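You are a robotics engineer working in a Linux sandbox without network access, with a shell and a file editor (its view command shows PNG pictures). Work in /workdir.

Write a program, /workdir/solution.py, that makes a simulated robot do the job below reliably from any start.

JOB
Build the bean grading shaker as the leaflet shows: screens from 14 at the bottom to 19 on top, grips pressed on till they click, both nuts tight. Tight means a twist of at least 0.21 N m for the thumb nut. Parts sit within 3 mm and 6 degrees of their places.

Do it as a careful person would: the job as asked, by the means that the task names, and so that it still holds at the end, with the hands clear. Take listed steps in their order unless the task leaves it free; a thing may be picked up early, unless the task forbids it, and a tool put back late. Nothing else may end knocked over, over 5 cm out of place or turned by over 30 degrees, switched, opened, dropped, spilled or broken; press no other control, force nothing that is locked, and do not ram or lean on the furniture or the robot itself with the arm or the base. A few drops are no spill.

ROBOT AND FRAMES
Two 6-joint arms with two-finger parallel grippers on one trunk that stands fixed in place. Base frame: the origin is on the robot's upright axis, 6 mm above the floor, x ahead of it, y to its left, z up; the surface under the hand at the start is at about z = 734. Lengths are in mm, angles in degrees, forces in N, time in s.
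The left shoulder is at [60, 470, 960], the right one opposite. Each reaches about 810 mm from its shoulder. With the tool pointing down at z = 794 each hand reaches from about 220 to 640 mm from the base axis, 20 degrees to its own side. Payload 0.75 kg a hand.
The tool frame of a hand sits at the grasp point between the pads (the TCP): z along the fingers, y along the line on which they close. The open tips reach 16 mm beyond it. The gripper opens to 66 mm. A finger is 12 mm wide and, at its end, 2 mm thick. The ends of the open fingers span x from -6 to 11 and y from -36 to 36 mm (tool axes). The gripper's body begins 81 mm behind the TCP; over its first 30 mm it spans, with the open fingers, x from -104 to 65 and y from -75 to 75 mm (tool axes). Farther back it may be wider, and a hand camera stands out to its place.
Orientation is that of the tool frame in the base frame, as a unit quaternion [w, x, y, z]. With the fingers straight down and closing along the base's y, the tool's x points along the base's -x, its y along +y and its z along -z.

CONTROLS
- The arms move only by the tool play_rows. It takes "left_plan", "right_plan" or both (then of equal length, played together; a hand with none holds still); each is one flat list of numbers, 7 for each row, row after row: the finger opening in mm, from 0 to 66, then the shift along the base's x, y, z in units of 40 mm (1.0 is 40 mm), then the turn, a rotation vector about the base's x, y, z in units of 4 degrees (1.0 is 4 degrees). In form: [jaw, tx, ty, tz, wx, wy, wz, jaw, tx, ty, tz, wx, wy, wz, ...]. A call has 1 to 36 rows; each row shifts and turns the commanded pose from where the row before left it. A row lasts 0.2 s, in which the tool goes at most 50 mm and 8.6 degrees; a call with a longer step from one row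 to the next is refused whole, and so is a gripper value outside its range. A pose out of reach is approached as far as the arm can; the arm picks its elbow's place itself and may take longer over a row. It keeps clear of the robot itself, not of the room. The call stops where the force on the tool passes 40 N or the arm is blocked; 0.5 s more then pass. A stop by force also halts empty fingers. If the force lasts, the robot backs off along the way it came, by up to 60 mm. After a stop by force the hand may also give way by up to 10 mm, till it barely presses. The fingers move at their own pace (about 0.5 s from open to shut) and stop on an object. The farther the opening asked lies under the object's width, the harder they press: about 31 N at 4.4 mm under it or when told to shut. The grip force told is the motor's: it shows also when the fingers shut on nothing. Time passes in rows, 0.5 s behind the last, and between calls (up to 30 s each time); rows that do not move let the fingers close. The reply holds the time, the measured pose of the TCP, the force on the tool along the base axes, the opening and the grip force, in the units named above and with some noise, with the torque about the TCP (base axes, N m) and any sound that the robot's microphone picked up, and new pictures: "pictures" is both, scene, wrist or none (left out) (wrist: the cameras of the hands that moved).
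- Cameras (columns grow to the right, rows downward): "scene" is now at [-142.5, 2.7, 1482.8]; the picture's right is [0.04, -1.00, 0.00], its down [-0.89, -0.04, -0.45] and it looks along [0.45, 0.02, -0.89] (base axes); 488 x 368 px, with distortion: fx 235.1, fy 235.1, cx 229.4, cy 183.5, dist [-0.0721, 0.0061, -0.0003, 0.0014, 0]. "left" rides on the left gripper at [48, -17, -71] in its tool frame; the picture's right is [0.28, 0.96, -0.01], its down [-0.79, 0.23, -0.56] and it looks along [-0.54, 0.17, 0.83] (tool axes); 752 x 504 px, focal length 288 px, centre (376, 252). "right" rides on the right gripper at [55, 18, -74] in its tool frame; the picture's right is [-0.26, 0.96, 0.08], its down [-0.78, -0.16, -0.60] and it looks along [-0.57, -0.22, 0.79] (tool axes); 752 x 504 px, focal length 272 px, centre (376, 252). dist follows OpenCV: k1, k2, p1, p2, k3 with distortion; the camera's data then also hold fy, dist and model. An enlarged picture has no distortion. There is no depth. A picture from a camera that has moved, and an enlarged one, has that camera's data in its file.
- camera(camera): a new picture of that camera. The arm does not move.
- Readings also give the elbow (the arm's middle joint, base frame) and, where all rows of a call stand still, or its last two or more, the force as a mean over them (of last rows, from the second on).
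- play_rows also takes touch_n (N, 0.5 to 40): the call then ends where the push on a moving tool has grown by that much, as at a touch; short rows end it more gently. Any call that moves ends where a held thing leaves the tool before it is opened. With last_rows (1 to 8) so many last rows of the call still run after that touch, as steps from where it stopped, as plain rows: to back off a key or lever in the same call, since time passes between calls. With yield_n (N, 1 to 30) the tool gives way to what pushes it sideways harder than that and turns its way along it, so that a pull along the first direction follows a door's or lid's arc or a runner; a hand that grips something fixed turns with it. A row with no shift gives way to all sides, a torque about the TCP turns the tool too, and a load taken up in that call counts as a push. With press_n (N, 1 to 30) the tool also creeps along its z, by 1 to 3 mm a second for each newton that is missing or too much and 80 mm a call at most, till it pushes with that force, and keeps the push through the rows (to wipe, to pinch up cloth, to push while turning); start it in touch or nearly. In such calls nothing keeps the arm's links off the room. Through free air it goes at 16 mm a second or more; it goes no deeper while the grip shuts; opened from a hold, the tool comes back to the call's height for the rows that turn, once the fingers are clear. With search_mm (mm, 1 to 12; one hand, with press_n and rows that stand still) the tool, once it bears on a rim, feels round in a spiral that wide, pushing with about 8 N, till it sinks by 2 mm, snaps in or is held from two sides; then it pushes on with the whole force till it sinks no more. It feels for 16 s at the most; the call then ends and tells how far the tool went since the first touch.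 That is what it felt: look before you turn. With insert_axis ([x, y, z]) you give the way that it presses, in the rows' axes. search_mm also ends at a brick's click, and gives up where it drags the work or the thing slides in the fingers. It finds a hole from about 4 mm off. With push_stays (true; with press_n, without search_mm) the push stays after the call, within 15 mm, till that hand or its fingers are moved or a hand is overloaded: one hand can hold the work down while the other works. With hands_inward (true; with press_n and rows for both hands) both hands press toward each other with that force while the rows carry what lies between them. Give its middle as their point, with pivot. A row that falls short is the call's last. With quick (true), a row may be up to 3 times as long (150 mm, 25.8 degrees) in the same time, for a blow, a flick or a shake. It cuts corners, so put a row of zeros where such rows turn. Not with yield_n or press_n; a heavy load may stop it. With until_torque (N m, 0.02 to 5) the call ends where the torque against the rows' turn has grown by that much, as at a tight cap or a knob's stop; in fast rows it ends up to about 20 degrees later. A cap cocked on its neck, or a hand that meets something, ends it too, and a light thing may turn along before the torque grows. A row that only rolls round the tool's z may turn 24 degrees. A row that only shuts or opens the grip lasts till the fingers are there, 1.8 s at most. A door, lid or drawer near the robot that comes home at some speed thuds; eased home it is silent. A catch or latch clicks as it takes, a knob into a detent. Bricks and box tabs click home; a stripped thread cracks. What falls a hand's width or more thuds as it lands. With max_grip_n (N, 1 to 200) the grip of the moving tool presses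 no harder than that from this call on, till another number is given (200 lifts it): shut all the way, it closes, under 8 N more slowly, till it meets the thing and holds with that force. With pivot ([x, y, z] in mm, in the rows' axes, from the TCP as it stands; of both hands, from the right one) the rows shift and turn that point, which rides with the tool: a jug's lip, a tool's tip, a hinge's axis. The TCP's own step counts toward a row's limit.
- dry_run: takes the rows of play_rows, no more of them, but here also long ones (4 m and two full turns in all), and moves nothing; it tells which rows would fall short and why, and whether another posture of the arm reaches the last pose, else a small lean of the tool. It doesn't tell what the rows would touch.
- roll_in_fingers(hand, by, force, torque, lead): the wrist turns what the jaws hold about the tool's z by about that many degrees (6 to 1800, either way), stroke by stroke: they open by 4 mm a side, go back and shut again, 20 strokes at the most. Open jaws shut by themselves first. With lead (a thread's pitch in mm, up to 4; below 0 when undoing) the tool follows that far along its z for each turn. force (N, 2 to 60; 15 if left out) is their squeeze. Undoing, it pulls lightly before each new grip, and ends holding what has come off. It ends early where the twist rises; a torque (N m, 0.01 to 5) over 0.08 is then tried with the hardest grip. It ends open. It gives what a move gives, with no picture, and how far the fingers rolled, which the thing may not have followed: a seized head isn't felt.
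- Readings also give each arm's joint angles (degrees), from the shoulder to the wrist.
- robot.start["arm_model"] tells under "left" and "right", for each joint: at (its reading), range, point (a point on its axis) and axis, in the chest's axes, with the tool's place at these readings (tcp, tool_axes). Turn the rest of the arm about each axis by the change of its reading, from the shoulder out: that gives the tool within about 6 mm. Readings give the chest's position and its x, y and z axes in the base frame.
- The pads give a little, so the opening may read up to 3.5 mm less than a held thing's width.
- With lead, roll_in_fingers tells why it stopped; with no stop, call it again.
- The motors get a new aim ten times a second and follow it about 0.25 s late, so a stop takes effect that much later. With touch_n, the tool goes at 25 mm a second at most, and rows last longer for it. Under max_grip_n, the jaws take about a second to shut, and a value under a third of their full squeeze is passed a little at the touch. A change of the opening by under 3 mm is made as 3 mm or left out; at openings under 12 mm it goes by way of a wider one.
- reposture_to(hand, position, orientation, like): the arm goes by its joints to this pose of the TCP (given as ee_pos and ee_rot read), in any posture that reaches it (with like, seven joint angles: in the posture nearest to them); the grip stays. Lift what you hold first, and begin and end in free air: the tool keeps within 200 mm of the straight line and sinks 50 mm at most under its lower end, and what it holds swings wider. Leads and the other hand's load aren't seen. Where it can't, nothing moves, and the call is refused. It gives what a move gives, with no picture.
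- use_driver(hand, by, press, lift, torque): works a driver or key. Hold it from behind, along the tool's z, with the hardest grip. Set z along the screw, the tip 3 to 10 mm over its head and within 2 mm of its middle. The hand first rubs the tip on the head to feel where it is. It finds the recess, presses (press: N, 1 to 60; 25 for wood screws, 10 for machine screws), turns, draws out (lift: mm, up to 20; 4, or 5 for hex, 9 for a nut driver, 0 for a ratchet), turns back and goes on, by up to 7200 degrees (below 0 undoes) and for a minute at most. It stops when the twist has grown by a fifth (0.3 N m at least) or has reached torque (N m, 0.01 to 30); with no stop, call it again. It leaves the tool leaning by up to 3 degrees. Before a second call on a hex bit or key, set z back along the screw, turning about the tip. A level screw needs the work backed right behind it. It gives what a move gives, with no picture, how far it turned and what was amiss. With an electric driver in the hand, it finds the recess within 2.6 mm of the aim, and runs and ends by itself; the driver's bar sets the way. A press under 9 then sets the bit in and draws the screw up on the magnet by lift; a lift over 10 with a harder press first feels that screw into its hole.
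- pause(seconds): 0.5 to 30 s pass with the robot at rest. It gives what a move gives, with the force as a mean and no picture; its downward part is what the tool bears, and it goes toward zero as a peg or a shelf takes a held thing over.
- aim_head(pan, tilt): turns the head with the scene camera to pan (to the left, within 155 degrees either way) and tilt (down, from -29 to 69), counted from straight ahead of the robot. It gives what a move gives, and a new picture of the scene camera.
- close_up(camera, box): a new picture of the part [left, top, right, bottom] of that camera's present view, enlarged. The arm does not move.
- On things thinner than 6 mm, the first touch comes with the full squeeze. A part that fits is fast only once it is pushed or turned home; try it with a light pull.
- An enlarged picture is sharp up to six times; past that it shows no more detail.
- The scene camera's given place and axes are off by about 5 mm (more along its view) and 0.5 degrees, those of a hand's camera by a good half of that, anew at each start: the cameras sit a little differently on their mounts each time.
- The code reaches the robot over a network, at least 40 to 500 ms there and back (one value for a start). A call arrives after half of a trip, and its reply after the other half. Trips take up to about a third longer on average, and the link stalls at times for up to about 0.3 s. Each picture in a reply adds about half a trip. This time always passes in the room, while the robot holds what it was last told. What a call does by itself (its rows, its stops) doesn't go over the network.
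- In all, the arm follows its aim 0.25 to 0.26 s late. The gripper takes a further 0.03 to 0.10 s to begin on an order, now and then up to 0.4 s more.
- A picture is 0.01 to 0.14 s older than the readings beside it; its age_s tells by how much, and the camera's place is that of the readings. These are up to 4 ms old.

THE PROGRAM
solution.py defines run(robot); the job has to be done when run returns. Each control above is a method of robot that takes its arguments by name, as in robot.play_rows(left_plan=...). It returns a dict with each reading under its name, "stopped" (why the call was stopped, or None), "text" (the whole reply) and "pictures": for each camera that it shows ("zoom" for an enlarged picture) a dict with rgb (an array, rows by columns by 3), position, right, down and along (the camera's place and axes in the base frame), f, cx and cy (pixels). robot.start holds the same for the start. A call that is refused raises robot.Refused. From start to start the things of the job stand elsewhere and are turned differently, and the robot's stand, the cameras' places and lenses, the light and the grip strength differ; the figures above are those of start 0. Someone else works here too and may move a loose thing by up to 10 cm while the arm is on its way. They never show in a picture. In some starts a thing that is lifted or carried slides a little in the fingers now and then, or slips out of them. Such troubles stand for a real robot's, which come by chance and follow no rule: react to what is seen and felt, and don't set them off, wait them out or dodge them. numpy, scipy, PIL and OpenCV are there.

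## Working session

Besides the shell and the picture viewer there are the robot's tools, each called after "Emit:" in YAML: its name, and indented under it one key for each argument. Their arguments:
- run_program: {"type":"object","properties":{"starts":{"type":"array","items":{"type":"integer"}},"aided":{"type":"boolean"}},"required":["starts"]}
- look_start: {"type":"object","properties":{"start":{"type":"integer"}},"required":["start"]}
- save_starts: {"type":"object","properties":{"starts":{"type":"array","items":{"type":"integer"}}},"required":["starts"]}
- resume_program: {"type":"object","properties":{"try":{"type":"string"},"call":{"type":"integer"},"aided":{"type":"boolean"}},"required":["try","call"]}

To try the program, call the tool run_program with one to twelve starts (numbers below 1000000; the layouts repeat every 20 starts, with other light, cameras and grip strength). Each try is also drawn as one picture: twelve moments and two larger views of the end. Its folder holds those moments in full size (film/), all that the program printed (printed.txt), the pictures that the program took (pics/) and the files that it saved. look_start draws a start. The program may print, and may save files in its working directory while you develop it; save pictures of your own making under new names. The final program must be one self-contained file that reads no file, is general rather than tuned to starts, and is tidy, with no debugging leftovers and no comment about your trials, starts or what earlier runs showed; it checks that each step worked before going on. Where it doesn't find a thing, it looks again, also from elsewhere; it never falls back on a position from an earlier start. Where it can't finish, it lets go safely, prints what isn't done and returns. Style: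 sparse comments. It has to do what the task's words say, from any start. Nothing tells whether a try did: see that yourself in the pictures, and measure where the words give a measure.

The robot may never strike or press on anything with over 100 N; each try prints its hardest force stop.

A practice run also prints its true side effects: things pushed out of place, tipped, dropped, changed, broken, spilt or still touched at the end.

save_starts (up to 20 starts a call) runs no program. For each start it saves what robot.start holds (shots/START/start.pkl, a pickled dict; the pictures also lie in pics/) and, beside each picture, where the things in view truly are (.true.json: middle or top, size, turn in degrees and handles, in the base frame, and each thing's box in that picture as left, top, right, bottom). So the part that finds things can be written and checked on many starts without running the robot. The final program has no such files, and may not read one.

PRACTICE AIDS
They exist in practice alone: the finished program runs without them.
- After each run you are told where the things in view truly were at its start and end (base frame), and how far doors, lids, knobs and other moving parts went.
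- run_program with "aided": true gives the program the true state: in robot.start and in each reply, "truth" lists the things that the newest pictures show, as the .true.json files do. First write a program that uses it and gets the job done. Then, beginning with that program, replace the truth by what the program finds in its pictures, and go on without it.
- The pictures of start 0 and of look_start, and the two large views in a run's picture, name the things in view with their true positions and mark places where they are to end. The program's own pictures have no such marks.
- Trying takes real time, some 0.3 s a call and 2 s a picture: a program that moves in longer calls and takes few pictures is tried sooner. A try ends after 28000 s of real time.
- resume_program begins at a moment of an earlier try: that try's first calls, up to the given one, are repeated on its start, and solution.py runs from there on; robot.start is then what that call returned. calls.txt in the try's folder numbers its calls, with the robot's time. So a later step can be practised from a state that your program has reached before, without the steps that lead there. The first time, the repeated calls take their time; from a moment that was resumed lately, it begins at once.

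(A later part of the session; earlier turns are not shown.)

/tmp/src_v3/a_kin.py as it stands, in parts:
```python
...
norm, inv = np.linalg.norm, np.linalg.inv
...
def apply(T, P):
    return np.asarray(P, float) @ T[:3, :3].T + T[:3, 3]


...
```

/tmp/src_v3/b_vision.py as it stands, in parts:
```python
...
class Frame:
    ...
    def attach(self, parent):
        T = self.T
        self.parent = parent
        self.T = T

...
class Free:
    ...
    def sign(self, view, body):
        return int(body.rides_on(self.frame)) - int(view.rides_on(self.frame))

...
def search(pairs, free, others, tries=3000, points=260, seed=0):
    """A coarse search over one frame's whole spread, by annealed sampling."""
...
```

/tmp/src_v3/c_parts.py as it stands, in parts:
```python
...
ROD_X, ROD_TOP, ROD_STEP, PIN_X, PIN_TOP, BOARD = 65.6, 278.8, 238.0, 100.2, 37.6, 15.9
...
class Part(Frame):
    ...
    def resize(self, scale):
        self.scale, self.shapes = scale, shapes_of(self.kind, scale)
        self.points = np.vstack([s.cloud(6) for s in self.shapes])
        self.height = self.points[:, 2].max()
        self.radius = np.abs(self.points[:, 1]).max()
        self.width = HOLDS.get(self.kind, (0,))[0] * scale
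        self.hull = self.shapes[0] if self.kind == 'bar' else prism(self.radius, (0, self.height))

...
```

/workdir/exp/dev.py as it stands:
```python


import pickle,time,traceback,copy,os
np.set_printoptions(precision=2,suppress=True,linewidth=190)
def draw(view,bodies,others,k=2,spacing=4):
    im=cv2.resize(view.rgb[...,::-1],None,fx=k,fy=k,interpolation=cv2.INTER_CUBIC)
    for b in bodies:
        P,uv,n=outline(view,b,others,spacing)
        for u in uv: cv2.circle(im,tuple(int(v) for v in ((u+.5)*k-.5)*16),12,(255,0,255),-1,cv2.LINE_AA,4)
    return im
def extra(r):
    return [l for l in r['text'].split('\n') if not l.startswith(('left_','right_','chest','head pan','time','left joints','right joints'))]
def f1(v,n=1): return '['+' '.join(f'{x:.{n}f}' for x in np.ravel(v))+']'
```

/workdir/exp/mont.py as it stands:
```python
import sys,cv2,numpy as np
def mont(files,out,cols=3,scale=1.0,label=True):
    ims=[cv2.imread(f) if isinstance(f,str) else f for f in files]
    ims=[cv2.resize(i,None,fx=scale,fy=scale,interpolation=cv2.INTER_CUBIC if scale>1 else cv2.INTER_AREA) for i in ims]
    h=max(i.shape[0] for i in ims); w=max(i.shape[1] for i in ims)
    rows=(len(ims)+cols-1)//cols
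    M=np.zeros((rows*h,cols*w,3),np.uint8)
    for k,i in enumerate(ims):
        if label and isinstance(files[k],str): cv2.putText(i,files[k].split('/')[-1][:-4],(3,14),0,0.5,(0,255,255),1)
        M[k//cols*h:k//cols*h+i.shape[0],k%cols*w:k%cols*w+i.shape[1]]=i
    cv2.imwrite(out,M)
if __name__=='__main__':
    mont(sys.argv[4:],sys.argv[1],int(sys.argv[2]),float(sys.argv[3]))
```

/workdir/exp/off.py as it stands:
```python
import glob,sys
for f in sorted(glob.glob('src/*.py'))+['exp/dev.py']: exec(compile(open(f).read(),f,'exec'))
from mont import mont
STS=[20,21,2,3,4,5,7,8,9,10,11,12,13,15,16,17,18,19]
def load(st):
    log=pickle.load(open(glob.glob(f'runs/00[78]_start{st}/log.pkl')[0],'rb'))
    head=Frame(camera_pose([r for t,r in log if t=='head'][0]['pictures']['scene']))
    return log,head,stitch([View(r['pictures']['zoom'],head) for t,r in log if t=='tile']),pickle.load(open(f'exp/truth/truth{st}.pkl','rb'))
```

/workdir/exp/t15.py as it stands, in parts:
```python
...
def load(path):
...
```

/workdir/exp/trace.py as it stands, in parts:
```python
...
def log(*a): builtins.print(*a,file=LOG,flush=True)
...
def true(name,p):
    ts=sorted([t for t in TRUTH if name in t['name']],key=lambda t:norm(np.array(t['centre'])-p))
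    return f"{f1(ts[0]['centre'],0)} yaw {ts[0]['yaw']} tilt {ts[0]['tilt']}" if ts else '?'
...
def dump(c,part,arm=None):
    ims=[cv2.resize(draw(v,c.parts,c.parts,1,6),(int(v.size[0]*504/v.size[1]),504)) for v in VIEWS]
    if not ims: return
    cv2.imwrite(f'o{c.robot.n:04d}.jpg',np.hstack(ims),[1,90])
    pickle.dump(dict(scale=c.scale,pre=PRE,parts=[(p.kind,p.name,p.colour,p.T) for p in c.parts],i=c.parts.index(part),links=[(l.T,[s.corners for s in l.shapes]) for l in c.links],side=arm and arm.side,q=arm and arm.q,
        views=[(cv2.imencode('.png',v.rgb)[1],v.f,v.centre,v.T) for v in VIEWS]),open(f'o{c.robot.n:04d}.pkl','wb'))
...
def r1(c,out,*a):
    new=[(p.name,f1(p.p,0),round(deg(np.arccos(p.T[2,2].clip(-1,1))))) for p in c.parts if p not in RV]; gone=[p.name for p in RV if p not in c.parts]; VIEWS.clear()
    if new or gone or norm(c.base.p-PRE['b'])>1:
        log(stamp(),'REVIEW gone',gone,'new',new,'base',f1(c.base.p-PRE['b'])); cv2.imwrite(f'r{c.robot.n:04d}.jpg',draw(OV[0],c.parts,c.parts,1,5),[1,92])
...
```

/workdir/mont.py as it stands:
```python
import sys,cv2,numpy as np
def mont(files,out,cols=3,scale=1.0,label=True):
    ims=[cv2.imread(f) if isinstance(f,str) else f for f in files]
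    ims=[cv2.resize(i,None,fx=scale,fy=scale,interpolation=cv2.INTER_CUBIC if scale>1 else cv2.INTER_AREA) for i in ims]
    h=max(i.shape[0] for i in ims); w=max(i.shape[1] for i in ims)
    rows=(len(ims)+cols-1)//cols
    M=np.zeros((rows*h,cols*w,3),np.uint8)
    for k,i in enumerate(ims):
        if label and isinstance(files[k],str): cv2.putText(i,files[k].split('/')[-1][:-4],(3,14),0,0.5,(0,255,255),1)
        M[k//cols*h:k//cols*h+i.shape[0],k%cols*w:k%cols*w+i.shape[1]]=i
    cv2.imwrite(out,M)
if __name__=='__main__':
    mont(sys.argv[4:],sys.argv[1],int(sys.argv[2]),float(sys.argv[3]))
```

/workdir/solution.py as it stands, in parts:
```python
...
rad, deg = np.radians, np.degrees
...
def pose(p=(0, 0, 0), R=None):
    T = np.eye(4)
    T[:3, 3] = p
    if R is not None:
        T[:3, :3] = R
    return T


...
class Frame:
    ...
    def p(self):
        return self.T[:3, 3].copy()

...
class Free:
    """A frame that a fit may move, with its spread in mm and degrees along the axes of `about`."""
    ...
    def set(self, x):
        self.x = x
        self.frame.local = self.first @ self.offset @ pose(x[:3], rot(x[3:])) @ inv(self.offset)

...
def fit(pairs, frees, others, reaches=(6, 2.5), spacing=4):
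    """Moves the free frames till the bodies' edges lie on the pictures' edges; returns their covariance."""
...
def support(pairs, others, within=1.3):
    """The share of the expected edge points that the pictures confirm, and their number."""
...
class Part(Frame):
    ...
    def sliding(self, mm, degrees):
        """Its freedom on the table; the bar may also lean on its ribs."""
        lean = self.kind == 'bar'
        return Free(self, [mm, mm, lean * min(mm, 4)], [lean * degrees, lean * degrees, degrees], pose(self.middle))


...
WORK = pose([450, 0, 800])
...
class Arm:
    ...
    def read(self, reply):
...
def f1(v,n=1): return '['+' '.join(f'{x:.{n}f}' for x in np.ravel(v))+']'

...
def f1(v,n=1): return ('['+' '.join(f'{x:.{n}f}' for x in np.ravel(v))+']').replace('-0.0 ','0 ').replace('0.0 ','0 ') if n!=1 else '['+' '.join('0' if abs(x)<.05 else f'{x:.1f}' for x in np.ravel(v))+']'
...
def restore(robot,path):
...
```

View /tmp/m.jpg

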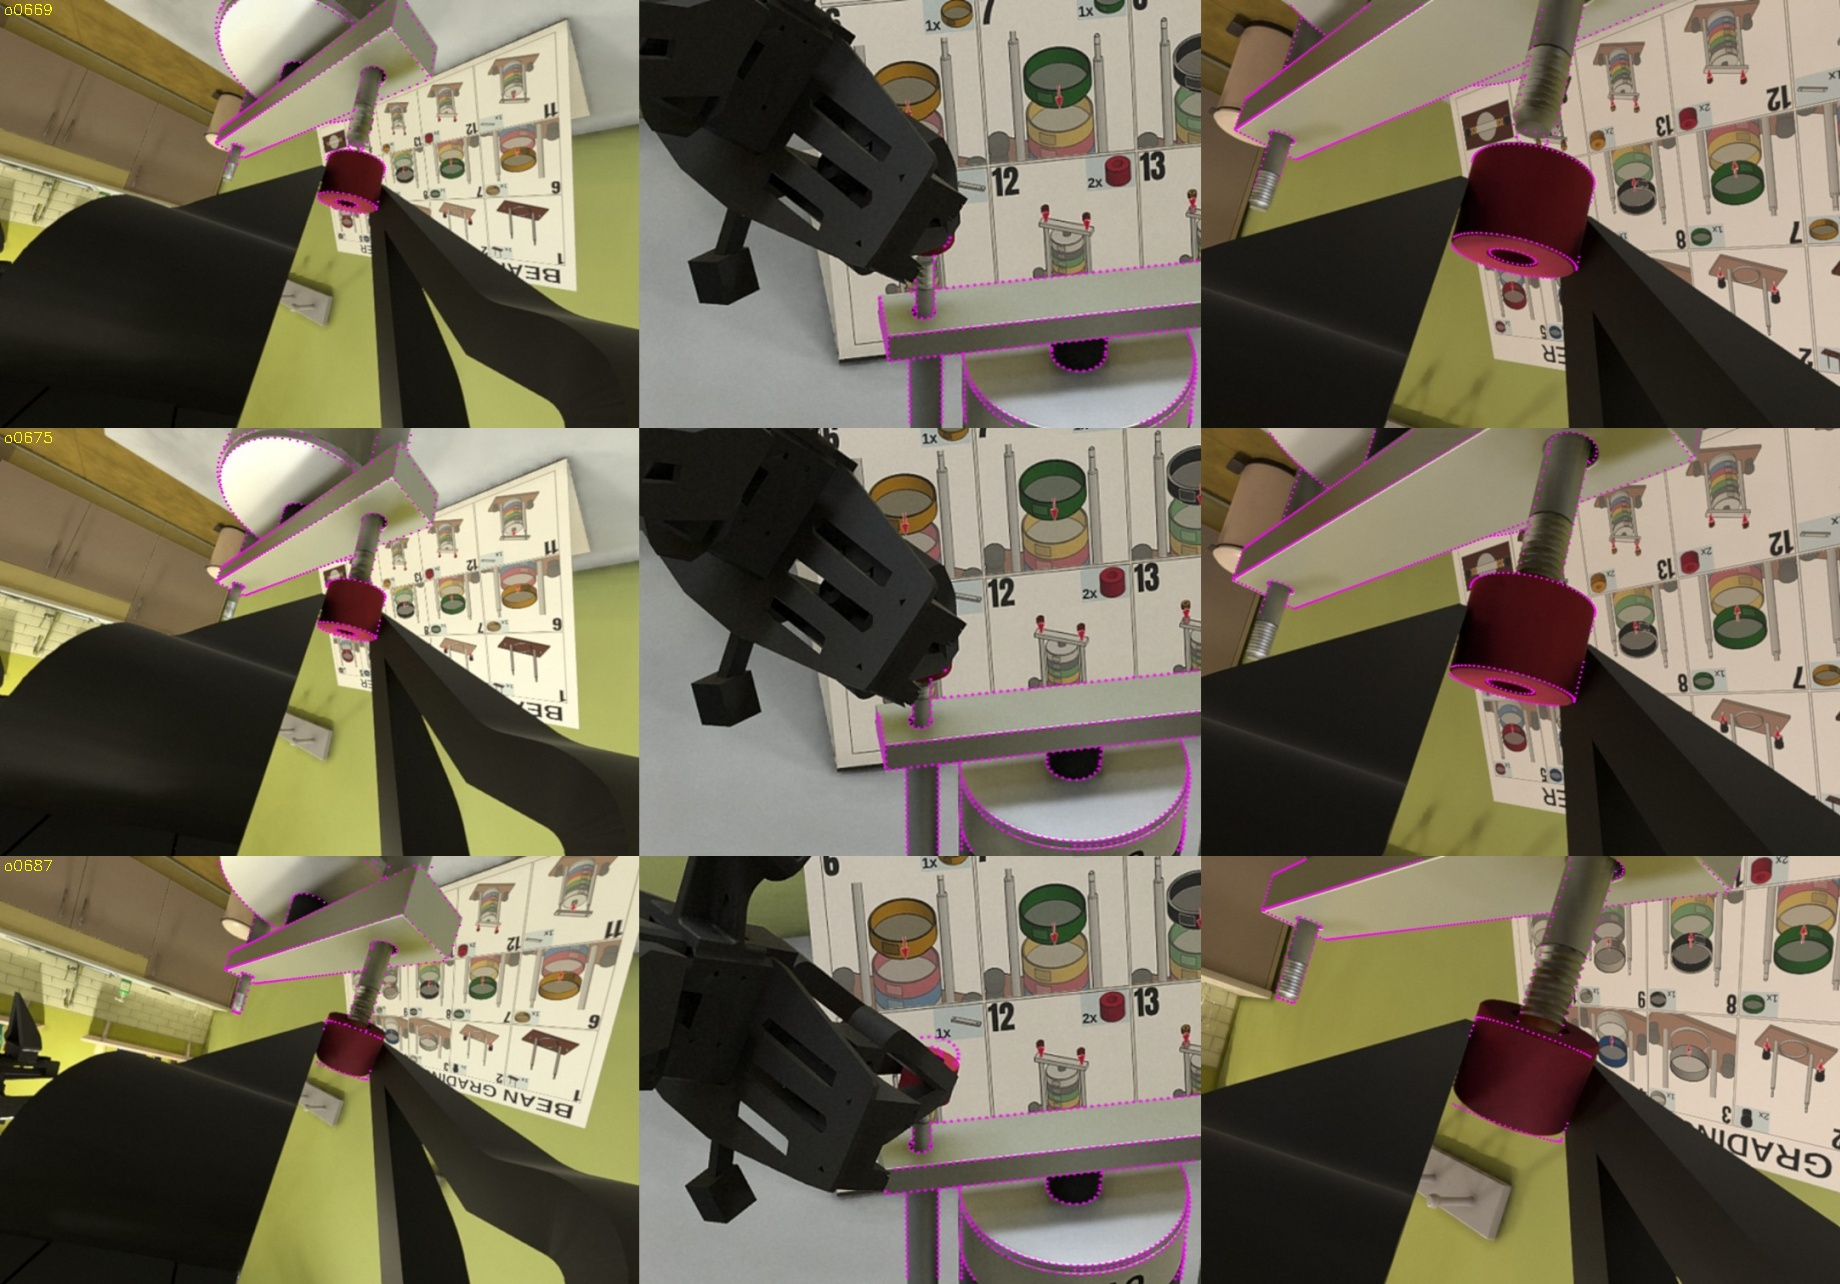

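```bash
cd /workdir && grep -E "  base |REVIEW" runs/025_start29/log.txt | cut -c1-60 | tr '\n' ' '; echo; awk -F'[# ]' '$2>=559 && $2<=648' runs/025_start29/log.txt | grep -E "see" | cut -c1-150 | tail -12; cat > exp/t20.py <<'E'
import sys,os
os.chdir('/tmp'); exec(open('/workdir/solution.py').read())
for s in sys.argv[1:]:
    c=restore(None,f'/workdir/runs/025_start{s}/step0.pkl'); v=c.first[0]
    pairs=[(v,p) for p in c.parts]
    s0=support(pairs,c.parts,.7)[0]; b0=support([(v,c.base)],c.parts,.7)[0]
    f=Free(c.base,[3,3,3],[2,2,1],pose(c.base.p)); fit([(v,c.base)],[f],c.parts,(4,2.5,2)); bx=f.x.copy(); b1=support([(v,c.base)],c.parts,.7)[0]; f.set(0*bx)
    h=Free(c.head,[0,0,10],[.7,.7,0],WORK); C=fit(pairs,[h]+[p.sliding(5,5) for p in c.parts],c.parts,(4,2.5,2,2))
    print(s,f'all {s0:.2f}->{support(pairs,c.parts,.7)[0]:.2f} head',f1(h.x[2]),f1(deg(h.x[3:5]),2),'sd',f1(np.sqrt(C[2,2])),f1(deg(np.sqrt(np.diag(C)[3:5])),2),f'base {b0:.2f}->{b1:.2f}',f1(bx[:3]),f1(deg(bx[3:]),2))
E
OPENBLAS_NUM_THREADS=1 python3 exp/t20.py 23 24 25 28 29 30 31 35
```

```text
#80   base [0 0 0] 0.95 #182   base [0.2 0.1 0] 0.95 #197   base [0.1 1.0 0] 0.95 #197 REVIEW gone ['catch pan'] new [('catch pan', '[314 235  #236   base [-0.6 0.1 0] 0.94 #275   base [0 -0.1 0] 0.94 #313   base [-0.1 -0.1 0] 0.95 #353   base [0 0 0] 0.97 #393   base [-0.3 0.1 0] 0.97 #483   base [0.1 -0.2 0] 0.95 #520   base [0.2 0 0] 0.96 #558   base [-0.3 0 0] 0.96 #647   base [-0.4 -0.1 0] 0.95 
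#582 see 0.96 tool [0.4 -0.1 0][0 0.1 -0.2] part [-0.1 0.6 1.8][4.7 0.6 0.1] base [0 0] SEAT [0.2 1.0 33.7] [0.3 -5.2] 
#586 see 0.96 tool [-0.1 0.1 -0.6][-0.1 0.2 0] part [0 -0.1 0.1][0.4 -0.4 0.1] base [-0.2 -0.1] SEAT [-0.7 0.2 48.7] [-0.2 -0.5] 
#592 see 0.91 tool [0.6 -0.6 0.6][0.3 0.2 -0.3] part [0.1 1.3 0.9][4.3 0.7 -0.3] base [0.2 0.1] SEAT [0.9 0.9 32.9] [0.5 -5.0] 
#595 see 0.94 tool [-0.6 -0.1 -0.9][-0.2 0 0] part [0.1 -0.5 0.2][0.2 0 0] base [-0.2 -0.1] SEAT [0.5 -0.2 46.9] [-0.1 -0.1] 
#601 see 0.91 tool [-0.1 0.3 0.5][0.1 -0.3 0.3] part [-0.2 -1.0 -1.5][-6.4 0.1 0.5] base [0.2 0.1] SEAT [0.1 0.7 33.4] [-1.0 5.6] 
#606 see 0.96 tool [0.5 0.4 -0.1][-0.1 0.3 -0.1] part [-0.1 -0.5 -0.3][-1.3 -1.5 0.1] base [-0.2 -0.1] SEAT [0 0.1 45.9] [-1.0 1.3] 
#610 see 0.95 tool [1.2 0.3 -0.5][0.1 0.4 0] part [0 -0.1 0.1][0 -0.3 0] base [0.5 0] SEAT [-0.6 0.5 39.2] [-0.2 -0.2] 
#613 see 0.95 tool [-0.5 0 -0.1][0 0.1 0] part [0 0 0][0 0 0] base [-0.4 0.1] SEAT [0.9 1.0 46.0] [0.5 -0.1] 
#618 see 0.92 tool [0.5 -0.8 0.6][0 0 -0.2] part [0.4 1.0 1.0][4.0 0.5 -0.6] base [0.2 0] SEAT [2.1 1.1 33.2] [0.3 -4.6] 
#623 see 0.94 tool [-0.5 0.6 -1.4][0 0.1 0.2] part [-0.1 -0.3 0.7][1.2 -0.1 0.3] base [-0.2 -0.1] SEAT [-2.9 0.9 47.9] [-0.1 -1.2] 
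#631 see 0.95 tool [-0.2 -0.3 0.7][-0.1 -0.3 0] part [0.1 0.1 -0.1][-0.5 0.3 -0.1] base [-0.1 0] SEAT [-1.3 0.1 31.3] [-0.6 0.5] 
#638 see 0.92 tool [0.1 -0.1 1.3][-0.3 -0.6 -0.1] part [0 0.5 -0.2][-0.5 0.9 0.1] base [0.3 0] SEAT [-1.3 0.6 -0.6] [0.2 0.2] 
23 all 0.80->0.81 head [-0.4] [0.04 -0.00] sd [0.5] [0.04 0.07] base 0.84->0.85 [-0.3 -0.1 0.7] [-0.04 0.03 -0.05]
24 all 0.78->0.81 head [-1.4] [-0.01 -0.12] sd [0.5] [0.05 0.08] base 0.82->0.85 [-1.3 0.3 1.8] [0.06 0.19 0.01]
25 all 0.80->0.81 head [-0.2] [0.03 -0.05] sd [0.5] [0.05 0.08] base 0.87->0.87 [-0.2 0 0.5] [-0.02 0.05 -0.01]
28 all 0.76->0.79 head [-0.7] [0.02 -0.03] sd [0.6] [0.05 0.09] base 0.80->0.86 [-0.7 -0.1 1.3] [-0.01 0.10 -0.02]
29 all 0.79->0.81 head [-0.2] [-0.02 -0.04] sd [0.5] [0.04 0.07] base 0.83->0.84 [-0.2 0.1 0.6] [0.02 0.04 0.01]
30 all 0.79->0.82 head [-1.2] [-0.02 -0.05] sd [0.5] [0.05 0.08] base 0.80->0.85 [-1.1 -0.1 1.6] [0.03 0.07 0.05]
31 all 0.79->0.81 head [-0.9] [-0.00 -0.05] sd [0.5] [0.05 0.07] base 0.83->0.86 [-0.9 0.3 1.5] [0.01 0.04 -0.01]
35 all 0.79->0.81 head [-0.3] [0.02 -0.03] sd [0.5] [0.05 0.08] base 0.81->0.83 [-0.4 -0.1 0.8] [-0.02 0.10 0.03]
```

```bash
cd /workdir && cat exp/t15.py; for s in 23 24 25 28 29 30 31 35; do python3 - $s <<'E'
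import sys,re
s=sys.argv[1]; step=-1; out={}; prev=''
for l in open(f'/workdir/runs/025_start{s}/log.txt'):
    m=re.match(r'#(\d+) STEP (\d+)',l)
    if m: step=int(m[2])
    if ' see ' in l and 'SEAT' in l and 'push 0' in prev:
        z=float(re.search(r'SEAT \[(.*?)\]',l)[1].split()[2]); out.setdefault(step,[]).append(f'{z:.0f}')
    prev=l
print(s,' | '.join(f"{k}:{','.join(v)}" for k,v in out.items()))
E
done
```

```text
import glob,sys
exec(''.join(open(f).read() for f in sorted(glob.glob('src/*.py')))+open('exp/dev.py').read())
def load(path):
    d=pickle.load(open(path,'rb'))
    parts=[Part(k,n,c,d['scale'],T) for k,n,c,T in d['parts']]
    base=[p for p in parts if p.kind=='base'][0]; part=parts[d['i']]
    links=[Frame(T,None,[Hull(c) for c in cs]) for T,cs in d['links']]
    tool=links[0 if d['side']=='left' else 4]
    for p in parts:
        if p is not base and p is not part and base.footing(p.p[None])[0]<0: p.attach(base)
    views=[View(dict(rgb=cv2.imdecode(im,1),f=f,cx=c[0]+.5,cy=c[1]+.5),Frame(T),links) for im,f,c,T in d['views']]
    for v in views:
        if v.p[0]>0: v.parent.attach(tool)
    return parts,base,part,tool,views
if __name__=='__main__':
  for path in sys.argv[1:]:
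    for mode in (0,1,2):
        parts,base,part,tool,views=load(path); part.attach(tool)
        stack=sorted([p for p in parts if p.parent is base and p.radius>20],key=lambda p:-p.p[2])
        frees=[Free(tool,2,.5,views[0].T),Free(part,3,[5,5,3],pose(part.middle)),base.sliding(1.5,.7)]+[Free(p,[1.5,1.5,.5],0) for p in stack[:[0,1,8][mode]]]
        C=fit(list(product(views,parts)),frees,parts,(6,4,2.5))
        print(path[-18:],mode,'part',f1(part.p-base.p),'sd',f1(np.sqrt(np.diag(C))[:3],2),'stack',*[f1((p.p-base.p)[:2]) for p in stack[:8:2]],f1(stack[0].p[2]-base.p[2]),[support([(views[0],p)],parts,1.8)[1] for p in (base,stack[0])])
23 0:2 | 1:4 | 2:-0 | 3:0 | 4:2,2 | 5:2 | 6:0 | 7:0 | 8:0 | 9:0 | 10:-0 | 11:-0 | 12:-0 | 13:10,6,7
24 0:21,23,22,2 | 1:2 | 2:4,2 | 3:0 | 4:1 | 5:0 | 6:2 | 7:0 | 8:0 | 9:1 | 10:0 | 11:1 | 12:0 | 13:11,11,11,9 | 14:8
25 0:2 | 1:1 | 2:4,-1 | 3:1 | 4:2 | 5:1 | 6:2,2 | 7:0 | 8:1 | 9:0 | 10:-0 | 11:0 | 12:1 | 13:6 | 14:6
28 0:1 | 1:2 | 2:-0 | 3:1 | 4:1 | 5:1 | 6:-0 | 7:-0 | 8:1 | 9:0 | 10:1 | 11:27,1 | 12:0 | 13:6 | 14:6
29 0:1 | 1:20,22,22,3 | 2:-0 | 3:0 | 4:0 | 5:1 | 6:0 | 7:8,8,8,8,8,3,0 | 8:-2 | 9:0 | 10:34,33,33,39,33,31,-1 | 11:26,25
30 0:2 | 1:20,3 | 2:-0 | 3:1 | 4:1 | 5:1 | 6:0 | 7:0 | 8:0 | 9:-0 | 10:30,2 | 11:1 | 12:25,1 | 13:7 | 14:7
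31 0:3 | 1:-0 | 2:3,2,-0 | 3:1 | 4:1 | 5:1 | 6:1 | 7:-0 | 8:1 | 9:1 | 10:0 | 11:1 | 12:1 | 13:6
35 0:1 | 1:2 | 2:-0 | 3:1 | 4:1 | 5:1 | 6:0 | 7:-0 | 8:-0 | 9:0 | 10:0 | 11:0 | 12:-0 | 13:8 | 14:12,10,12,8,10,10,11,7
```

```bash
cd /workdir && cat > exp/t21.py <<'E'
import re,sys
exec(open('exp/t15.py').read().split("if __name__")[0])
def cases(s):
    step=-1; out={}; prev=''
    for l in open(f'runs/{s}/log.txt'):
        m=re.match(r'#(\d+) STEP (\d+)',l)
        if m: step=int(m[2])
        if ' see ' in l and 'SEAT' in l and 'push 0' in prev: out[step]=int(l[1:].split()[0])
        prev=l
    return [(k,f'runs/{s}/o{n:04d}.pkl') for k,n in out.items() if k in STEPS and (s[-2:],k) not in (('29',11),('25',14))]
STEPS=(0,1,10,11,12,13,14)
res={}
for s in sys.argv[2:]:
  for k,path in cases(s):
    row=[]
    for mode in range(5):
        parts,base,part,tool,views=load(path); part.attach(tool)
        head=[v.parent for v in views if v.p[0]<0][0]
        frees=[Free(tool,2,.5,views[0].T),Free(part,3,[5,5,3],pose(part.middle)),base.sliding(1.5,.7)]
        if mode in(1,2,4): frees+=[Free(p,[1,1,.5],.3*(p.kind=='bar')) for p in parts if p.parent is base and p.kind not in('grip','nut','buffer')]
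        if mode in(2,3): frees+=[Free(head,.7,.1,WORK)]
        if mode==4: frees+=[Free(head,.25,.04,WORK)]
        C=fit(list(product(views,parts)),frees,parts,(5,3,2.5))
        d=apply(inv(base.T),part.p); x=0 if k==10 else np.sign(d[0])*(PIN_X if k<2 else ROD_X)*base.scale
        row.append((part.p-apply(base.T,[x,0,0]))[:2])
    res[s,k]=row
pickle.dump(res,open(sys.argv[1],'wb'))
E
export OPENBLAS_NUM_THREADS=1; time (python3 exp/t21.py /tmp/r1.pkl 025_start2{3,4,5,8} & python3 exp/t21.py /tmp/r2.pkl 025_start{29,30,31,35}; wait); cat > exp/t22.py <<'E'
import pickle,numpy as np
np.set_printoptions(precision=2,suppress=True,linewidth=200)
r={**pickle.load(open('/tmp/r1.pkl','rb')),**pickle.load(open('/tmp/r2.pkl','rb'))}
for name,ks in (('grip',(0,1)),('bar',(10,)),('buffer',(11,12)),('nut',(13,14))):
    A=np.array([v for (s,k),v in r.items() if k in ks])
    if len(A): print(name,len(A),'rms',*np.sqrt((A**2).mean(0)),'mean',*A.mean(0),'max',np.linalg.norm(A,axis=2).max(0))
E
python3 exp/t22.py
```

```text
grip 16 rms [0.81 0.31] [0.81 0.31] [0.74 0.3 ] [0.74 0.3 ] [0.72 0.32] mean [-0.11  0.09] [-0.11  0.09] [-0.03  0.09] [-0.03  0.09] [-0.04  0.08] max [1.61 1.61 1.59 1.59 1.59]
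bar 8 rms [0.86 0.67] [0.85 0.67] [0.81 0.66] [0.83 0.66] [0.85 0.66] mean [0.17 0.05] [0.26 0.05] [0.22 0.05] [0.16 0.05] [0.24 0.06] max [1.53 1.53 1.43 1.48 1.51]
buffer 14 rms [0.44 0.6 ] [0.32 0.59] [0.3  0.58] [0.43 0.6 ] [0.31 0.59] mean [-0.22  0.16] [0.02 0.1 ] [-0.02  0.11] [-0.23  0.17] [0.01 0.11] max [1.47 1.   0.95 1.42 0.98]
nut 11 rms [0.57 0.28] [0.66 0.27] [0.59 0.33] [0.56 0.32] [0.64 0.27] mean [0.09 0.15] [-0.03  0.08] [-0.05  0.1 ] [0.11 0.2 ] [-0.04  0.08] max [1.03 1.18 1.06 1.11 1.18]
real	0m53.292s
user	1m40.652s
sys	0m0.261s
```

```bash
cd /workdir && awk -F'[# ]' '$2>=405 && $2<=475' runs/025_start29/log.txt | grep -E "see|push" | cut -c1-150 | head -14; cat > exp/t23.py <<'E'
exec(open('exp/t15.py').read().split("if __name__")[0])
for path in sys.argv[1:]:
    for mode in range(4):
        parts,base,part,tool,views=load(path); part.attach(tool)
        stack=sorted([p for p in parts if p.parent is base and p.radius>20],key=lambda p:-p.p[2])
        head=[v.parent for v in views if v.p[0]<0][0]
        frees=[Free(tool,2,.5,views[0].T),Free(part,3,[5,5,3],pose(part.middle)),base.sliding(1.5,.7)]
        if mode in(1,2,3): frees+=[Free(p,[1,1,.5*(mode>1)],0) for p in stack]
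        if mode==3: frees+=[Free(head,3,.5,WORK)]
        C=fit(list(product(views,parts)),frees,parts,(5,3,2.5))
        print(path[-18:],mode,'part',f1(part.p-base.p),'stack',*[f1(p.p-base.p) for p in stack[:8:2]],f1(frees[-1].x[:3]),f1(deg(frees[-1].x[3:]),2))
E
ls runs/025_start29/o04[0-3]*.pkl; python3 exp/t23.py runs/025_start29/o0595.pkl
```

```text
#407 see 0.89 tool [0 -0.7 0.2][0 0.1 -0.1] part [-1.1 -4.8 0.1][-1.2 1.0 0] base [0 0] 
#410 see 0.92 tool [1.0 -0.3 -0.4][-0.1 -0.1 0.1] part [0.1 -0.1 0.6][-0.5 -0.7 0] base [-0.7 0.2] 
#414 see 0.94 tool [-0.3 0.8 0.4][0.1 0.1 -0.1] part [-0.2 0.2 -0.2][0.3 0.3 0] base [0.9 0] SEAT [-1.6 1.0 15.7] [0.5 -0.4] 
#417  push 0 miss [-0.5 -1.1 5.0][-0.2 -0.3 -0.1] F [1 -2 5] t6 0.14 w 2.4
#419 see 0.89 tool [-0.3 -0.1 0.1][-0.1 0.1 0] part [0.3 0.4 0.8][0.4 -0.8 0] base [0.2 0.1] SEAT [-0.8 -0.8 8.4] [-1.1 -0.1] 
#423 see 0.92 tool [0.1 -0.3 -0.2][0.1 0 0.1] part [0 0 -0.1][0.1 0.1 0] base [0.1 -0.1] SEAT [-1.5 1.0 11.8] [0.2 -0.1] 
#428  push 0 miss [0.1 -0.2 5.2][-0.2 -0.1 0.3] F [-0 0 4] t6 0.13 w 2.4
#430 see 0.92 tool [-0.8 0.6 0.5][-0.1 -0.1 0] part [0.1 0 0.1][0.2 0 0] base [-0.3 0.1] SEAT [-1.0 0.5 8.2] [-0.2 0.1] 
#434 see 0.93 tool [0.6 -0.2 0.1][0 0 -0.1] part [0.2 0 -0.1][0.1 0 0] base [0.3 -0.1] SEAT [0.3 -0.1 12.1] [0.1 0] 
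#436  push 0 miss [0.1 0.3 5.7][-0.2 0 0.1] F [1 -3 3] t6 -0.03 w 2.4
#438 see 0.90 tool [0 -0.2 -0.3][-0.1 -0.1 0.1] part [0 0.1 0.4][0 -0.4 0] base [-0.3 0.1] SEAT [0.7 0.3 8.1] [-0.5 0.3] 
#441 see 0.93 tool [0 0.1 0.3][0.2 0.1 -0.1] part [0 0.1 -0.3][0.3 0.3 0] base [0.3 -0.1] SEAT [-2.4 -0.1 15.0] [0.4 -0.4] 
#444  push 0 miss [0.1 -0.4 5.2][-0.3 -0.1 0] F [1 -4 5] t6 0.13 w 2.4
#446 see 0.90 tool [0.2 0.1 -0.3][-0.1 -0.1 0] part [0 0.2 0.4][0.1 -0.3 0] base [-0.1 0.1] SEAT [-0.8 0 7.6] [-0.6 0.3] 
runs/025_start29/o0407.pkl
runs/025_start29/o0410.pkl
runs/025_start29/o0414.pkl
runs/025_start29/o0419.pkl
runs/025_start29/o0423.pkl
runs/025_start29/o0430.pkl
runs/025_start29/o0434.pkl
runs/025_start29/o0438.pkl
_start29/o0595.pkl 0 part [0.6 -0.4 282.1] stack [1.4 1.5 204.0] [-0.8 0.1 150.6] [-0.7 -0.5 97.3] [-1.2 -0.5 43.9] [0.0 0.0 0.0] [0.00 -0.00 -0.02]
_start29/o0595.pkl 1 part [0.8 -0.3 282.4] stack [1.8 1.3 204.0] [-0.7 0.2 150.6] [-0.7 -0.5 97.3] [-1.2 -0.5 43.9] [0.0 0.0 0.0] [0.00 0.00 0.00]
_start29/o0595.pkl 2 part [0.2 -0.1 283.0] stack [1.5 1.3 204.5] [-0.8 0.2 150.6] [-0.7 -0.5 97.3] [-1.2 -0.5 43.9] [0.0 0.0 0.0] [0.00 0.00 0.00]
_start29/o0595.pkl 3 part [0.4 -0.1 282.7] stack [1.3 1.4 204.3] [-0.8 0.3 150.6] [-0.7 -0.5 97.3] [-1.2 -0.5 43.9] [0.7 -0.1 -0.9] [-0.04 0.25 -0.19]
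```

```bash
cd /workdir && awk -F'[# ]' '$2>=35 && $2<=64' runs/025_start23/log.txt | cut -c1-260; ls runs/025_start23/pics | sort -n | awk -F_ '$1>=56 && $1<=62' | tr '\n' ' '; python3 mont.py /tmp/m.jpg 2 0.6 runs/025_start23/survey.jpg $(ls runs/025_start23/pics/*_left.png | awk -F'[/_]' '$5>=57 && $5<=61')
```

```text
#35 SURVEY 16 scale 1.0184 [6, 6]
#35 STEP 0 grip (t98 w125 pics 19 base [420.0 7.3])
#35 PICK [481 393] l -80
#37 see 0.90 tool [-0.2 0 1.0][0.2 0.2 -0.1] part [0.3 0.3 0][0 0 -0.2] base [0 0] 
#39 see 0.86 tool [0.5 0.7 0.3][0 0.1 -0.1] part [0.5 0.4 0][0 0 -0.2] base [0 0] 
#40  settle 1 [0.4 0.8 0.4][-0.2 0.1 -0.1] q [-8 22 113 -4 41 -12] b 0.3
#41  push 0 miss [0.4 0.1 1.2][0.2 -0.2 0.3] F [3 1 6] t6 0.05 w 44.0
#42  push 0 miss [0.4 0.1 1.2][0.1 -0.1 0.3] F [2 -2 6] t6 0.02 w 44.0
#43  push 0 miss [1.0 -0.1 0.3][0.1 -0.4 0.2] F [0 -1 4] t6 0.03 w 44.0
#46  settle 3 [0.1 0.4 -0.3][0.2 0 -0.3] q [-8 26 114 -3 36 -13] b 0.1
#47  shut 30.0 30.9
#49 see 0.77 tool [-0.8 -0.6 0.1][0 -0.2 0.2] part [-1.3 0.8 0.6][0.5 2.5 1.8] base [0 0] 
#51 see 0.80 tool [-0.1 0.9 0.1][0.1 0.2 0.1] part [0 0.1 0][0.1 0.1 0.1] base [0 0.1] 
#53  push 0 miss [-0.3 -0.8 0.2][-0.1 0.3 0.1] F [-11 -2 3] t6 0.04 w 30.0
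#54  push 0 miss [-0.2 0.1 2.1][0 0.1 -0.2] F [4 2 8] t6 -0.04 w 30.0
#57 see 0.86 tool [0 -0.6 2.1][-0.5 0 -0.1] part [-3.3 -6.9 0][0 0 0.8] base [0 0] 
#57 PICK [548 508] l 44
#59 see 0.95 tool [-1.3 0.6 1.3][0.5 -0.2 0.2] part [-1.4 2.4 0][0 0 0.9] base [0 0.6] 
#61 NOTE play_rows ['stopped in row 4 (left hand): the force on the tool passed its limit at 45 N (the readings are from after the stop); the commanded pose is now the measured one'] [51.1, [534.6, 572.7, 833.5]]
#61 TROUBLE stopped in row 4 (left hand): the force on the tool passed its limit a <play<follow<settle<pick<bring
```

View /tmp/m.jpg

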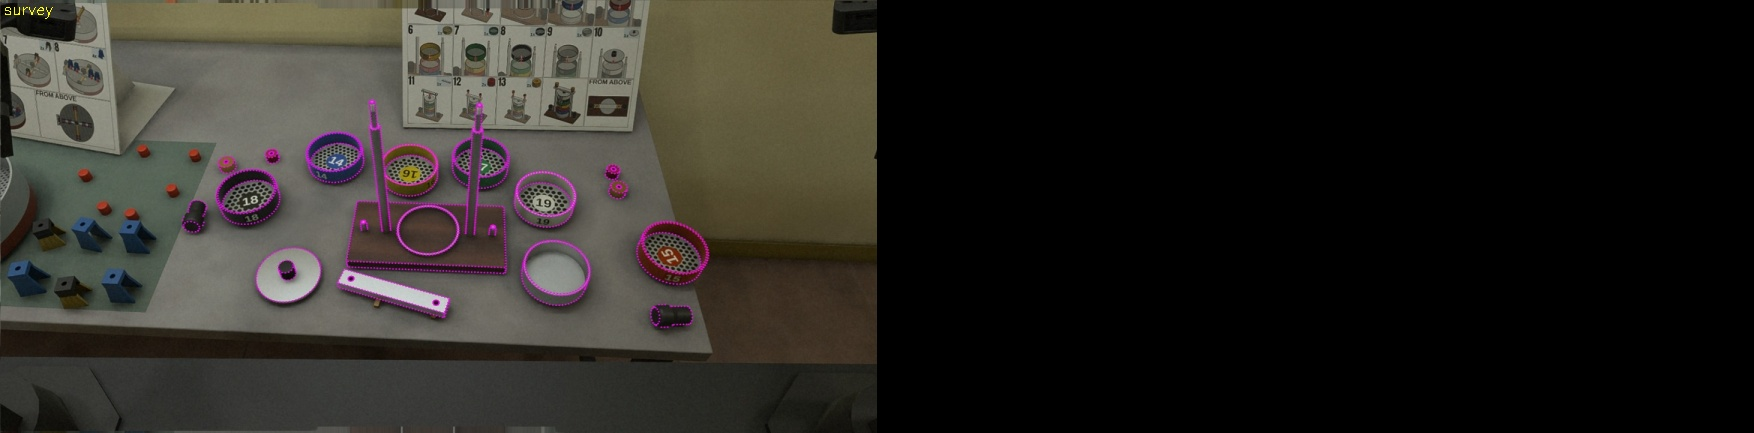

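```bash
cd /workdir && cat exp/t10.py | head -50; cat exp/plan_all.sh; ls shots | head -30 | tr '\n' ' '; python3 - <<'E'
import json,glob
for s in range(20):
    fs=glob.glob(f'/workdir/shots/{s}/pics/*scene.true.json')
    if not fs: continue
    d=json.load(open(fs[0]))
    d=d if isinstance(d,list) else d.get('things',d)
    print(s,[(t['name'],t.get('centre') or t.get('top'),t.get('size')) for t in d if not any(k in t['name'] for k in ('screen','pan','lid','bar','buffer','nut','grip','shaker base','ribs','paddle','brush','peg','cap'))][:4]) if s<6 else None
E
```

```text
exec(open('exp/off.py').read())
class Fake:
    Refused=KeyError
    def __init__(s,log): s.start=log[0][1]; s.log=log
    def reposture_to(s,**k): return s.start
def world(st):
    if st in (26,34):
        d=pickle.load(open(f'runs/022_start{st}/step0.pkl','rb')); c=Planner(Fake([(0,d['start'])])); c.scale=d['scale']; c.clutter,c.uneven=d['clutter']
        c.parts=[Part(k,n,col,c.scale,T) for k,n,col,T,_ in d['parts']]; c.base=[p for p in c.parts if p.kind=='base'][0]; c.seats=seats_on(c.base)
        for a in c.arms: put(a,a.home)
        return c
    log=pickle.load(open(glob.glob(f'runs/00[78]_start{st}/log.pkl')[0],'rb'))
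    c=Planner(Fake(log)); s,ps,vs,C=pickle.load(open(f'exp/ba/ba{st}.pkl','rb'))
    c.scale=s; c.parts=[Part(k,n,col,s,T) for k,n,col,T in ps]; c.base=[p for p in c.parts if p.kind=='base'][0]; c.seats=seats_on(c.base)
    c.sides=[]
    for row in vs[1:]:
        pic,T=row[:2]; a=c.arms[int(abs(pic['f']-c.robot.start['pictures']['left']['f'])>.01)]; a.tool.T=T@inv(a.mount); c.sides.append(View(pic,a.camera,[a.tool,*a.fingers]).freeze())
    c.ov=View(vs[0][0],Frame(vs[0][1])); c.head=c.ov.parent; c.clutter,c.uneven=clutter(c.ov,c.parts,c.sides)
    for a in c.arms: put(a,pose([330,470*a.sign,1080],rz(rad(-65*a.sign))@DOWN))
    return c
def put(a,T):
    a.q=a.solve(T,-5); a.tool.T=T; a.forearm.T=forearm_pose(T,a.q)
if __name__=='__main__':
  for st in [int(a) for a in sys.argv[1:]] or STS:
    c=world(st); out=[]; t0=time.time(); tr=0
    for seat in c.seats:
        part=min([p for p in c.parts if p.name==seat.name and p.parent is None],key=lambda p:p.p[1]*np.sign(seat.local[0,3]))
        cost,a,G=c.plan(part,seat)
        if cost>5:
            r=c.relay(part,seat,min(cost,30)-2.5)
            if r:
                out.append(f'[{cost:.0f} {r[0].side[0]}>{r[2][0,3]:.0f},{r[2][1,3]:.0f}]'); part.T=r[2]; cost,a,G=c.plan(part,seat)
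        if a is None:
            with suppress(Trouble):
                d=c.freeing(part,seat); out.append('SLIDE'+f1(d,0)+str([round(c.touching(s.part,s,holds(s.part))[0],1) for s in c.seats[:2]])); c.base.T=shifted(c.base.T,d); cost,a,G=c.plan(part,seat)
        if a is None: out.append(f'{part.kind[:3]}:NONE')
        else:
            _,yaw=c.placing(a,part,G,seat); park=a.tool.T; t1=time.time(); n=''
            lean=deg(np.arccos(-G[2,2]))*np.sign(-G[2,0]); qs=a.solve(shifted(seat.over(seat.depth,yaw)@G,0))
            try:
                a.jaw=a.width=part.width+PLAY; T=shifted(part.T@G,HOVER*Z); n+=str(len(c.route(a,a.solve(T)))); put(a,T)
                part.T=T@inv(G); part.attach(a.tool); a.held=part; a.jaw=a.width=part.width
                T=shifted(seat.over(0,yaw)@G,seat.approach(part)[0]); n+=str(len(c.route(a,a.solve(T))))
            except Trouble: n+='X'; print('ROUTE',st,n,f1(part.p,0),f1(deg(a.q),0),f1(deg(a.solve(T)),0),[f1(clearance(a,q,a.jaw,c.obstacles(a),a.held and (a.held.local,a.held.hull),TABLE+25),0) for q in (a.q,a.solve(T))])
            a.held=None; put(a,park); tr+=time.time()-t1
            out.append(f'{part.kind[:2]}:{a.side[0]}{lean:+.0f} {cost:.1f} e{deg(qs[2]):.0f} {n}')
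        part.attach(c.base); part.T=seat.T; seat.part=part
    print(st,' | '.join(out),f'{time.time()-t0-tr:.0f}s {tr:.0f}s',len(c.clutter),flush=True)
export OPENBLAS_NUM_THREADS=1
(python3 exp/t10.py 20 21 2 3 4 5 7 8 9 26 34 > /tmp/a.txt 2>&1 &  python3 exp/t10.py 10 11 12 13 15 16 17 18 19 > /tmp/b.txt 2>&1; wait); cat /tmp/a.txt /tmp/b.txt | sed -E 's/ e[0-9]+ [0-9]+//g; s/ \| / /g; s/[a-z]{2}:[lr][-+][0-9]+ [0-3]\.[0-9] /. /g' | tail -30
0 1 10 11 12 13 14 15 16 17 18 19 2 3 4 5 6 7 8 9 0 []
1 []
2 []
3 []
4 []
5 []
```

```bash
cd /workdir && cat > exp/t24.py <<'E'
import pickle,cv2,numpy as np
out=[]
for s in range(0,20):
    p=pickle.load(open(f'shots/{s}/start.pkl','rb'))['pictures']['scene']
    R=np.array([p['right'],p['down'],p['along']]); im=cv2.resize(p['rgb'][...,::-1],None,fx=2,fy=2,interpolation=cv2.INTER_CUBIC)
    for y in (500,600,700,800):
        for x in range(300,800,100):
            C=R@(np.array([x,y,738])-p['position']); u=C[:2]/C[2]; r=u@u; u=u*(1+p['dist'][0]*r+p['dist'][1]*r*r)*p['f']+[p['cx'],p['cy']]
            cv2.circle(im,tuple(int(v*2) for v in u),2,(255,0,255),-1)
    out.append(im[140:400,:300])
cv2.imwrite('/tmp/m.jpg',np.vstack([np.hstack(out[i:i+5]) for i in range(0,20,5)]))
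E
python3 exp/t24.py
```

```text
(no output)
```

View /tmp/m.jpg

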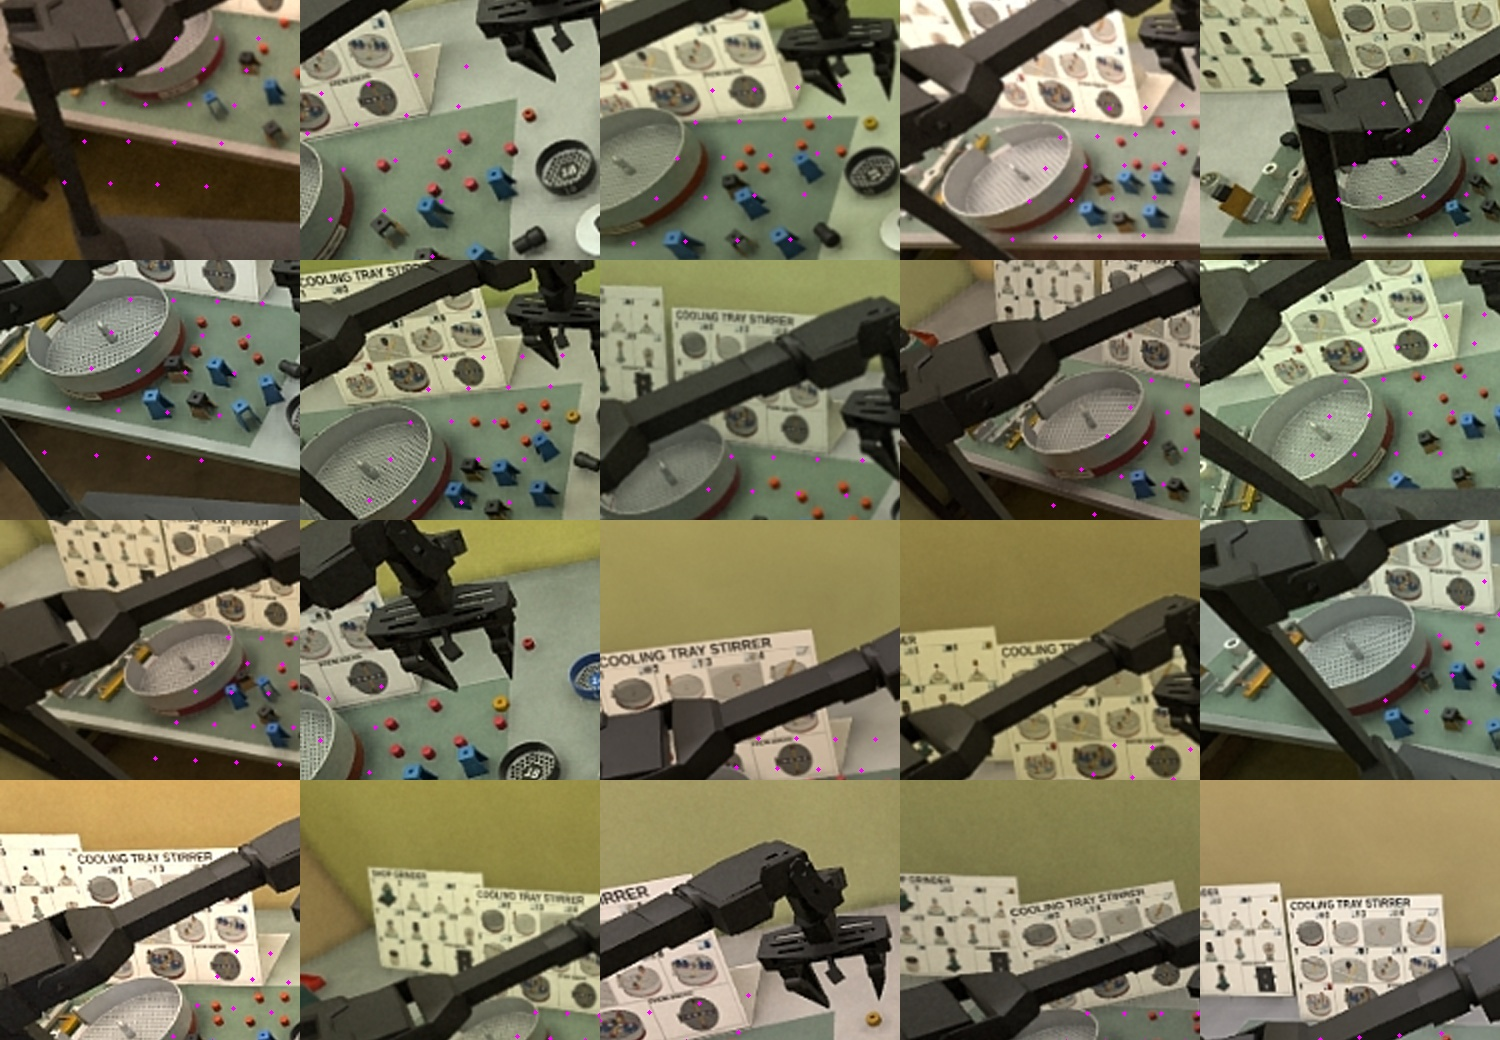

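```bash
cd /workdir && cat > exp/t25.py <<'E'
import sys,re,collections,numpy as np
for s in (23,24,25,28,30,31,35):
    rows=[];cur={}
    for l in open(f'runs/025_start{s}/log.txt'):
        m=re.match(r'#(\d+) (.*)',l)
        if not m: continue
        t=m[2].strip()
        if t.startswith('see'):
            q=re.search(r'SEAT .* yaw (\S+)',t)
            if q: cur['yaw']=float(q[1])
        elif t.startswith('shut'): cur['w0']=float(t.split()[1]); cur['F']=float(t.split()[2])
        elif t.startswith('push 2'): cur['t6']=float(re.search(r't6 (\S+)',t)[1]); cur['w1']=float(t.split()[-1])
        elif t.startswith('stroke'): cur['k']=int(t.split()[1]); rows.append(cur); cur={}
        elif t.startswith('SWEEP'): rows.append({}); cur={}
    free=[];slip=[]
    for a,b in zip(rows,rows[1:]):
        if 'w1' in a and 'yaw' in a and 'yaw' in b:
            turn=(a['yaw']-b['yaw']+30)%360-30
            (free if turn>a['k']*10-10 else slip).append((round((a['w1']-a['w0'])/.17),a['t6'],a['w0'],a['w1'],a['F']))
    f=np.array(free); g=np.array(slip or [[0]*5])
    print(s,'F %.0f'%f[:,4].mean(),'free',sorted(collections.Counter(x[0] for x in free).items()),'w',f[:,2].min(),f[:,2].max(),'t %.2f+-%.2f'%(f[:,1].mean(),f[:,1].std()),'| slip',sorted(collections.Counter(x[0] for x in slip).items()),'w1',g[:,3].min(),g[:,3].max(),'t %.2f+-%.2f'%(g[:,1].mean(),g[:,1].std()))
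E
python3 exp/t25.py
```

```text
23 F 31 free [(-2, 4), (0, 9)] w 25.9 26.6 t 0.08+-0.04 | slip [(-4, 9), (-2, 8), (0, 10), (2, 43), (4, 17)] w1 25.9 26.6 t 0.29+-0.10
24 F 27 free [(-1, 3), (0, 29)] w 26.2 26.9 t 0.04+-0.08 | slip [(-7, 1), (-6, 2), (-5, 19), (-4, 10), (-2, 9), (-1, 3), (0, 30), (1, 3), (2, 3)] w1 25.0 26.9 t 0.20+-0.14
25 F 33 free [(-1, 5), (0, 7)] w 24.3 24.8 t -0.06+-0.09 | slip [(-1, 10), (0, 47), (1, 10)] w1 24.3 24.8 t 0.15+-0.13
28 F 26 free [(-2, 2), (0, 27)] w 24.6 25.3 t -0.05+-0.07 | slip [(-2, 1), (0, 6), (2, 2), (3, 1), (4, 1)] w1 24.6 25.3 t 0.22+-0.12
30 F 33 free [(-1, 9), (0, 18), (1, 1)] w 24.5 25.0 t 0.08+-0.10 | slip [(-3, 1), (-1, 2), (0, 11), (1, 5), (3, 1)] w1 24.5 25.0 t 0.26+-0.09
31 F 33 free [(-2, 4), (0, 10)] w 24.5 25.2 t 0.04+-0.03 | slip [(-16, 2), (-4, 20), (-2, 74), (0, 53), (2, 62), (4, 63)] w1 21.8 25.2 t 0.11+-0.11
35 F 28 free [(-1, 10), (0, 21), (1, 2)] w 24.9 25.5 t -0.00+-0.08 | slip [] w1 0 0 t 0.00+-0.00
```

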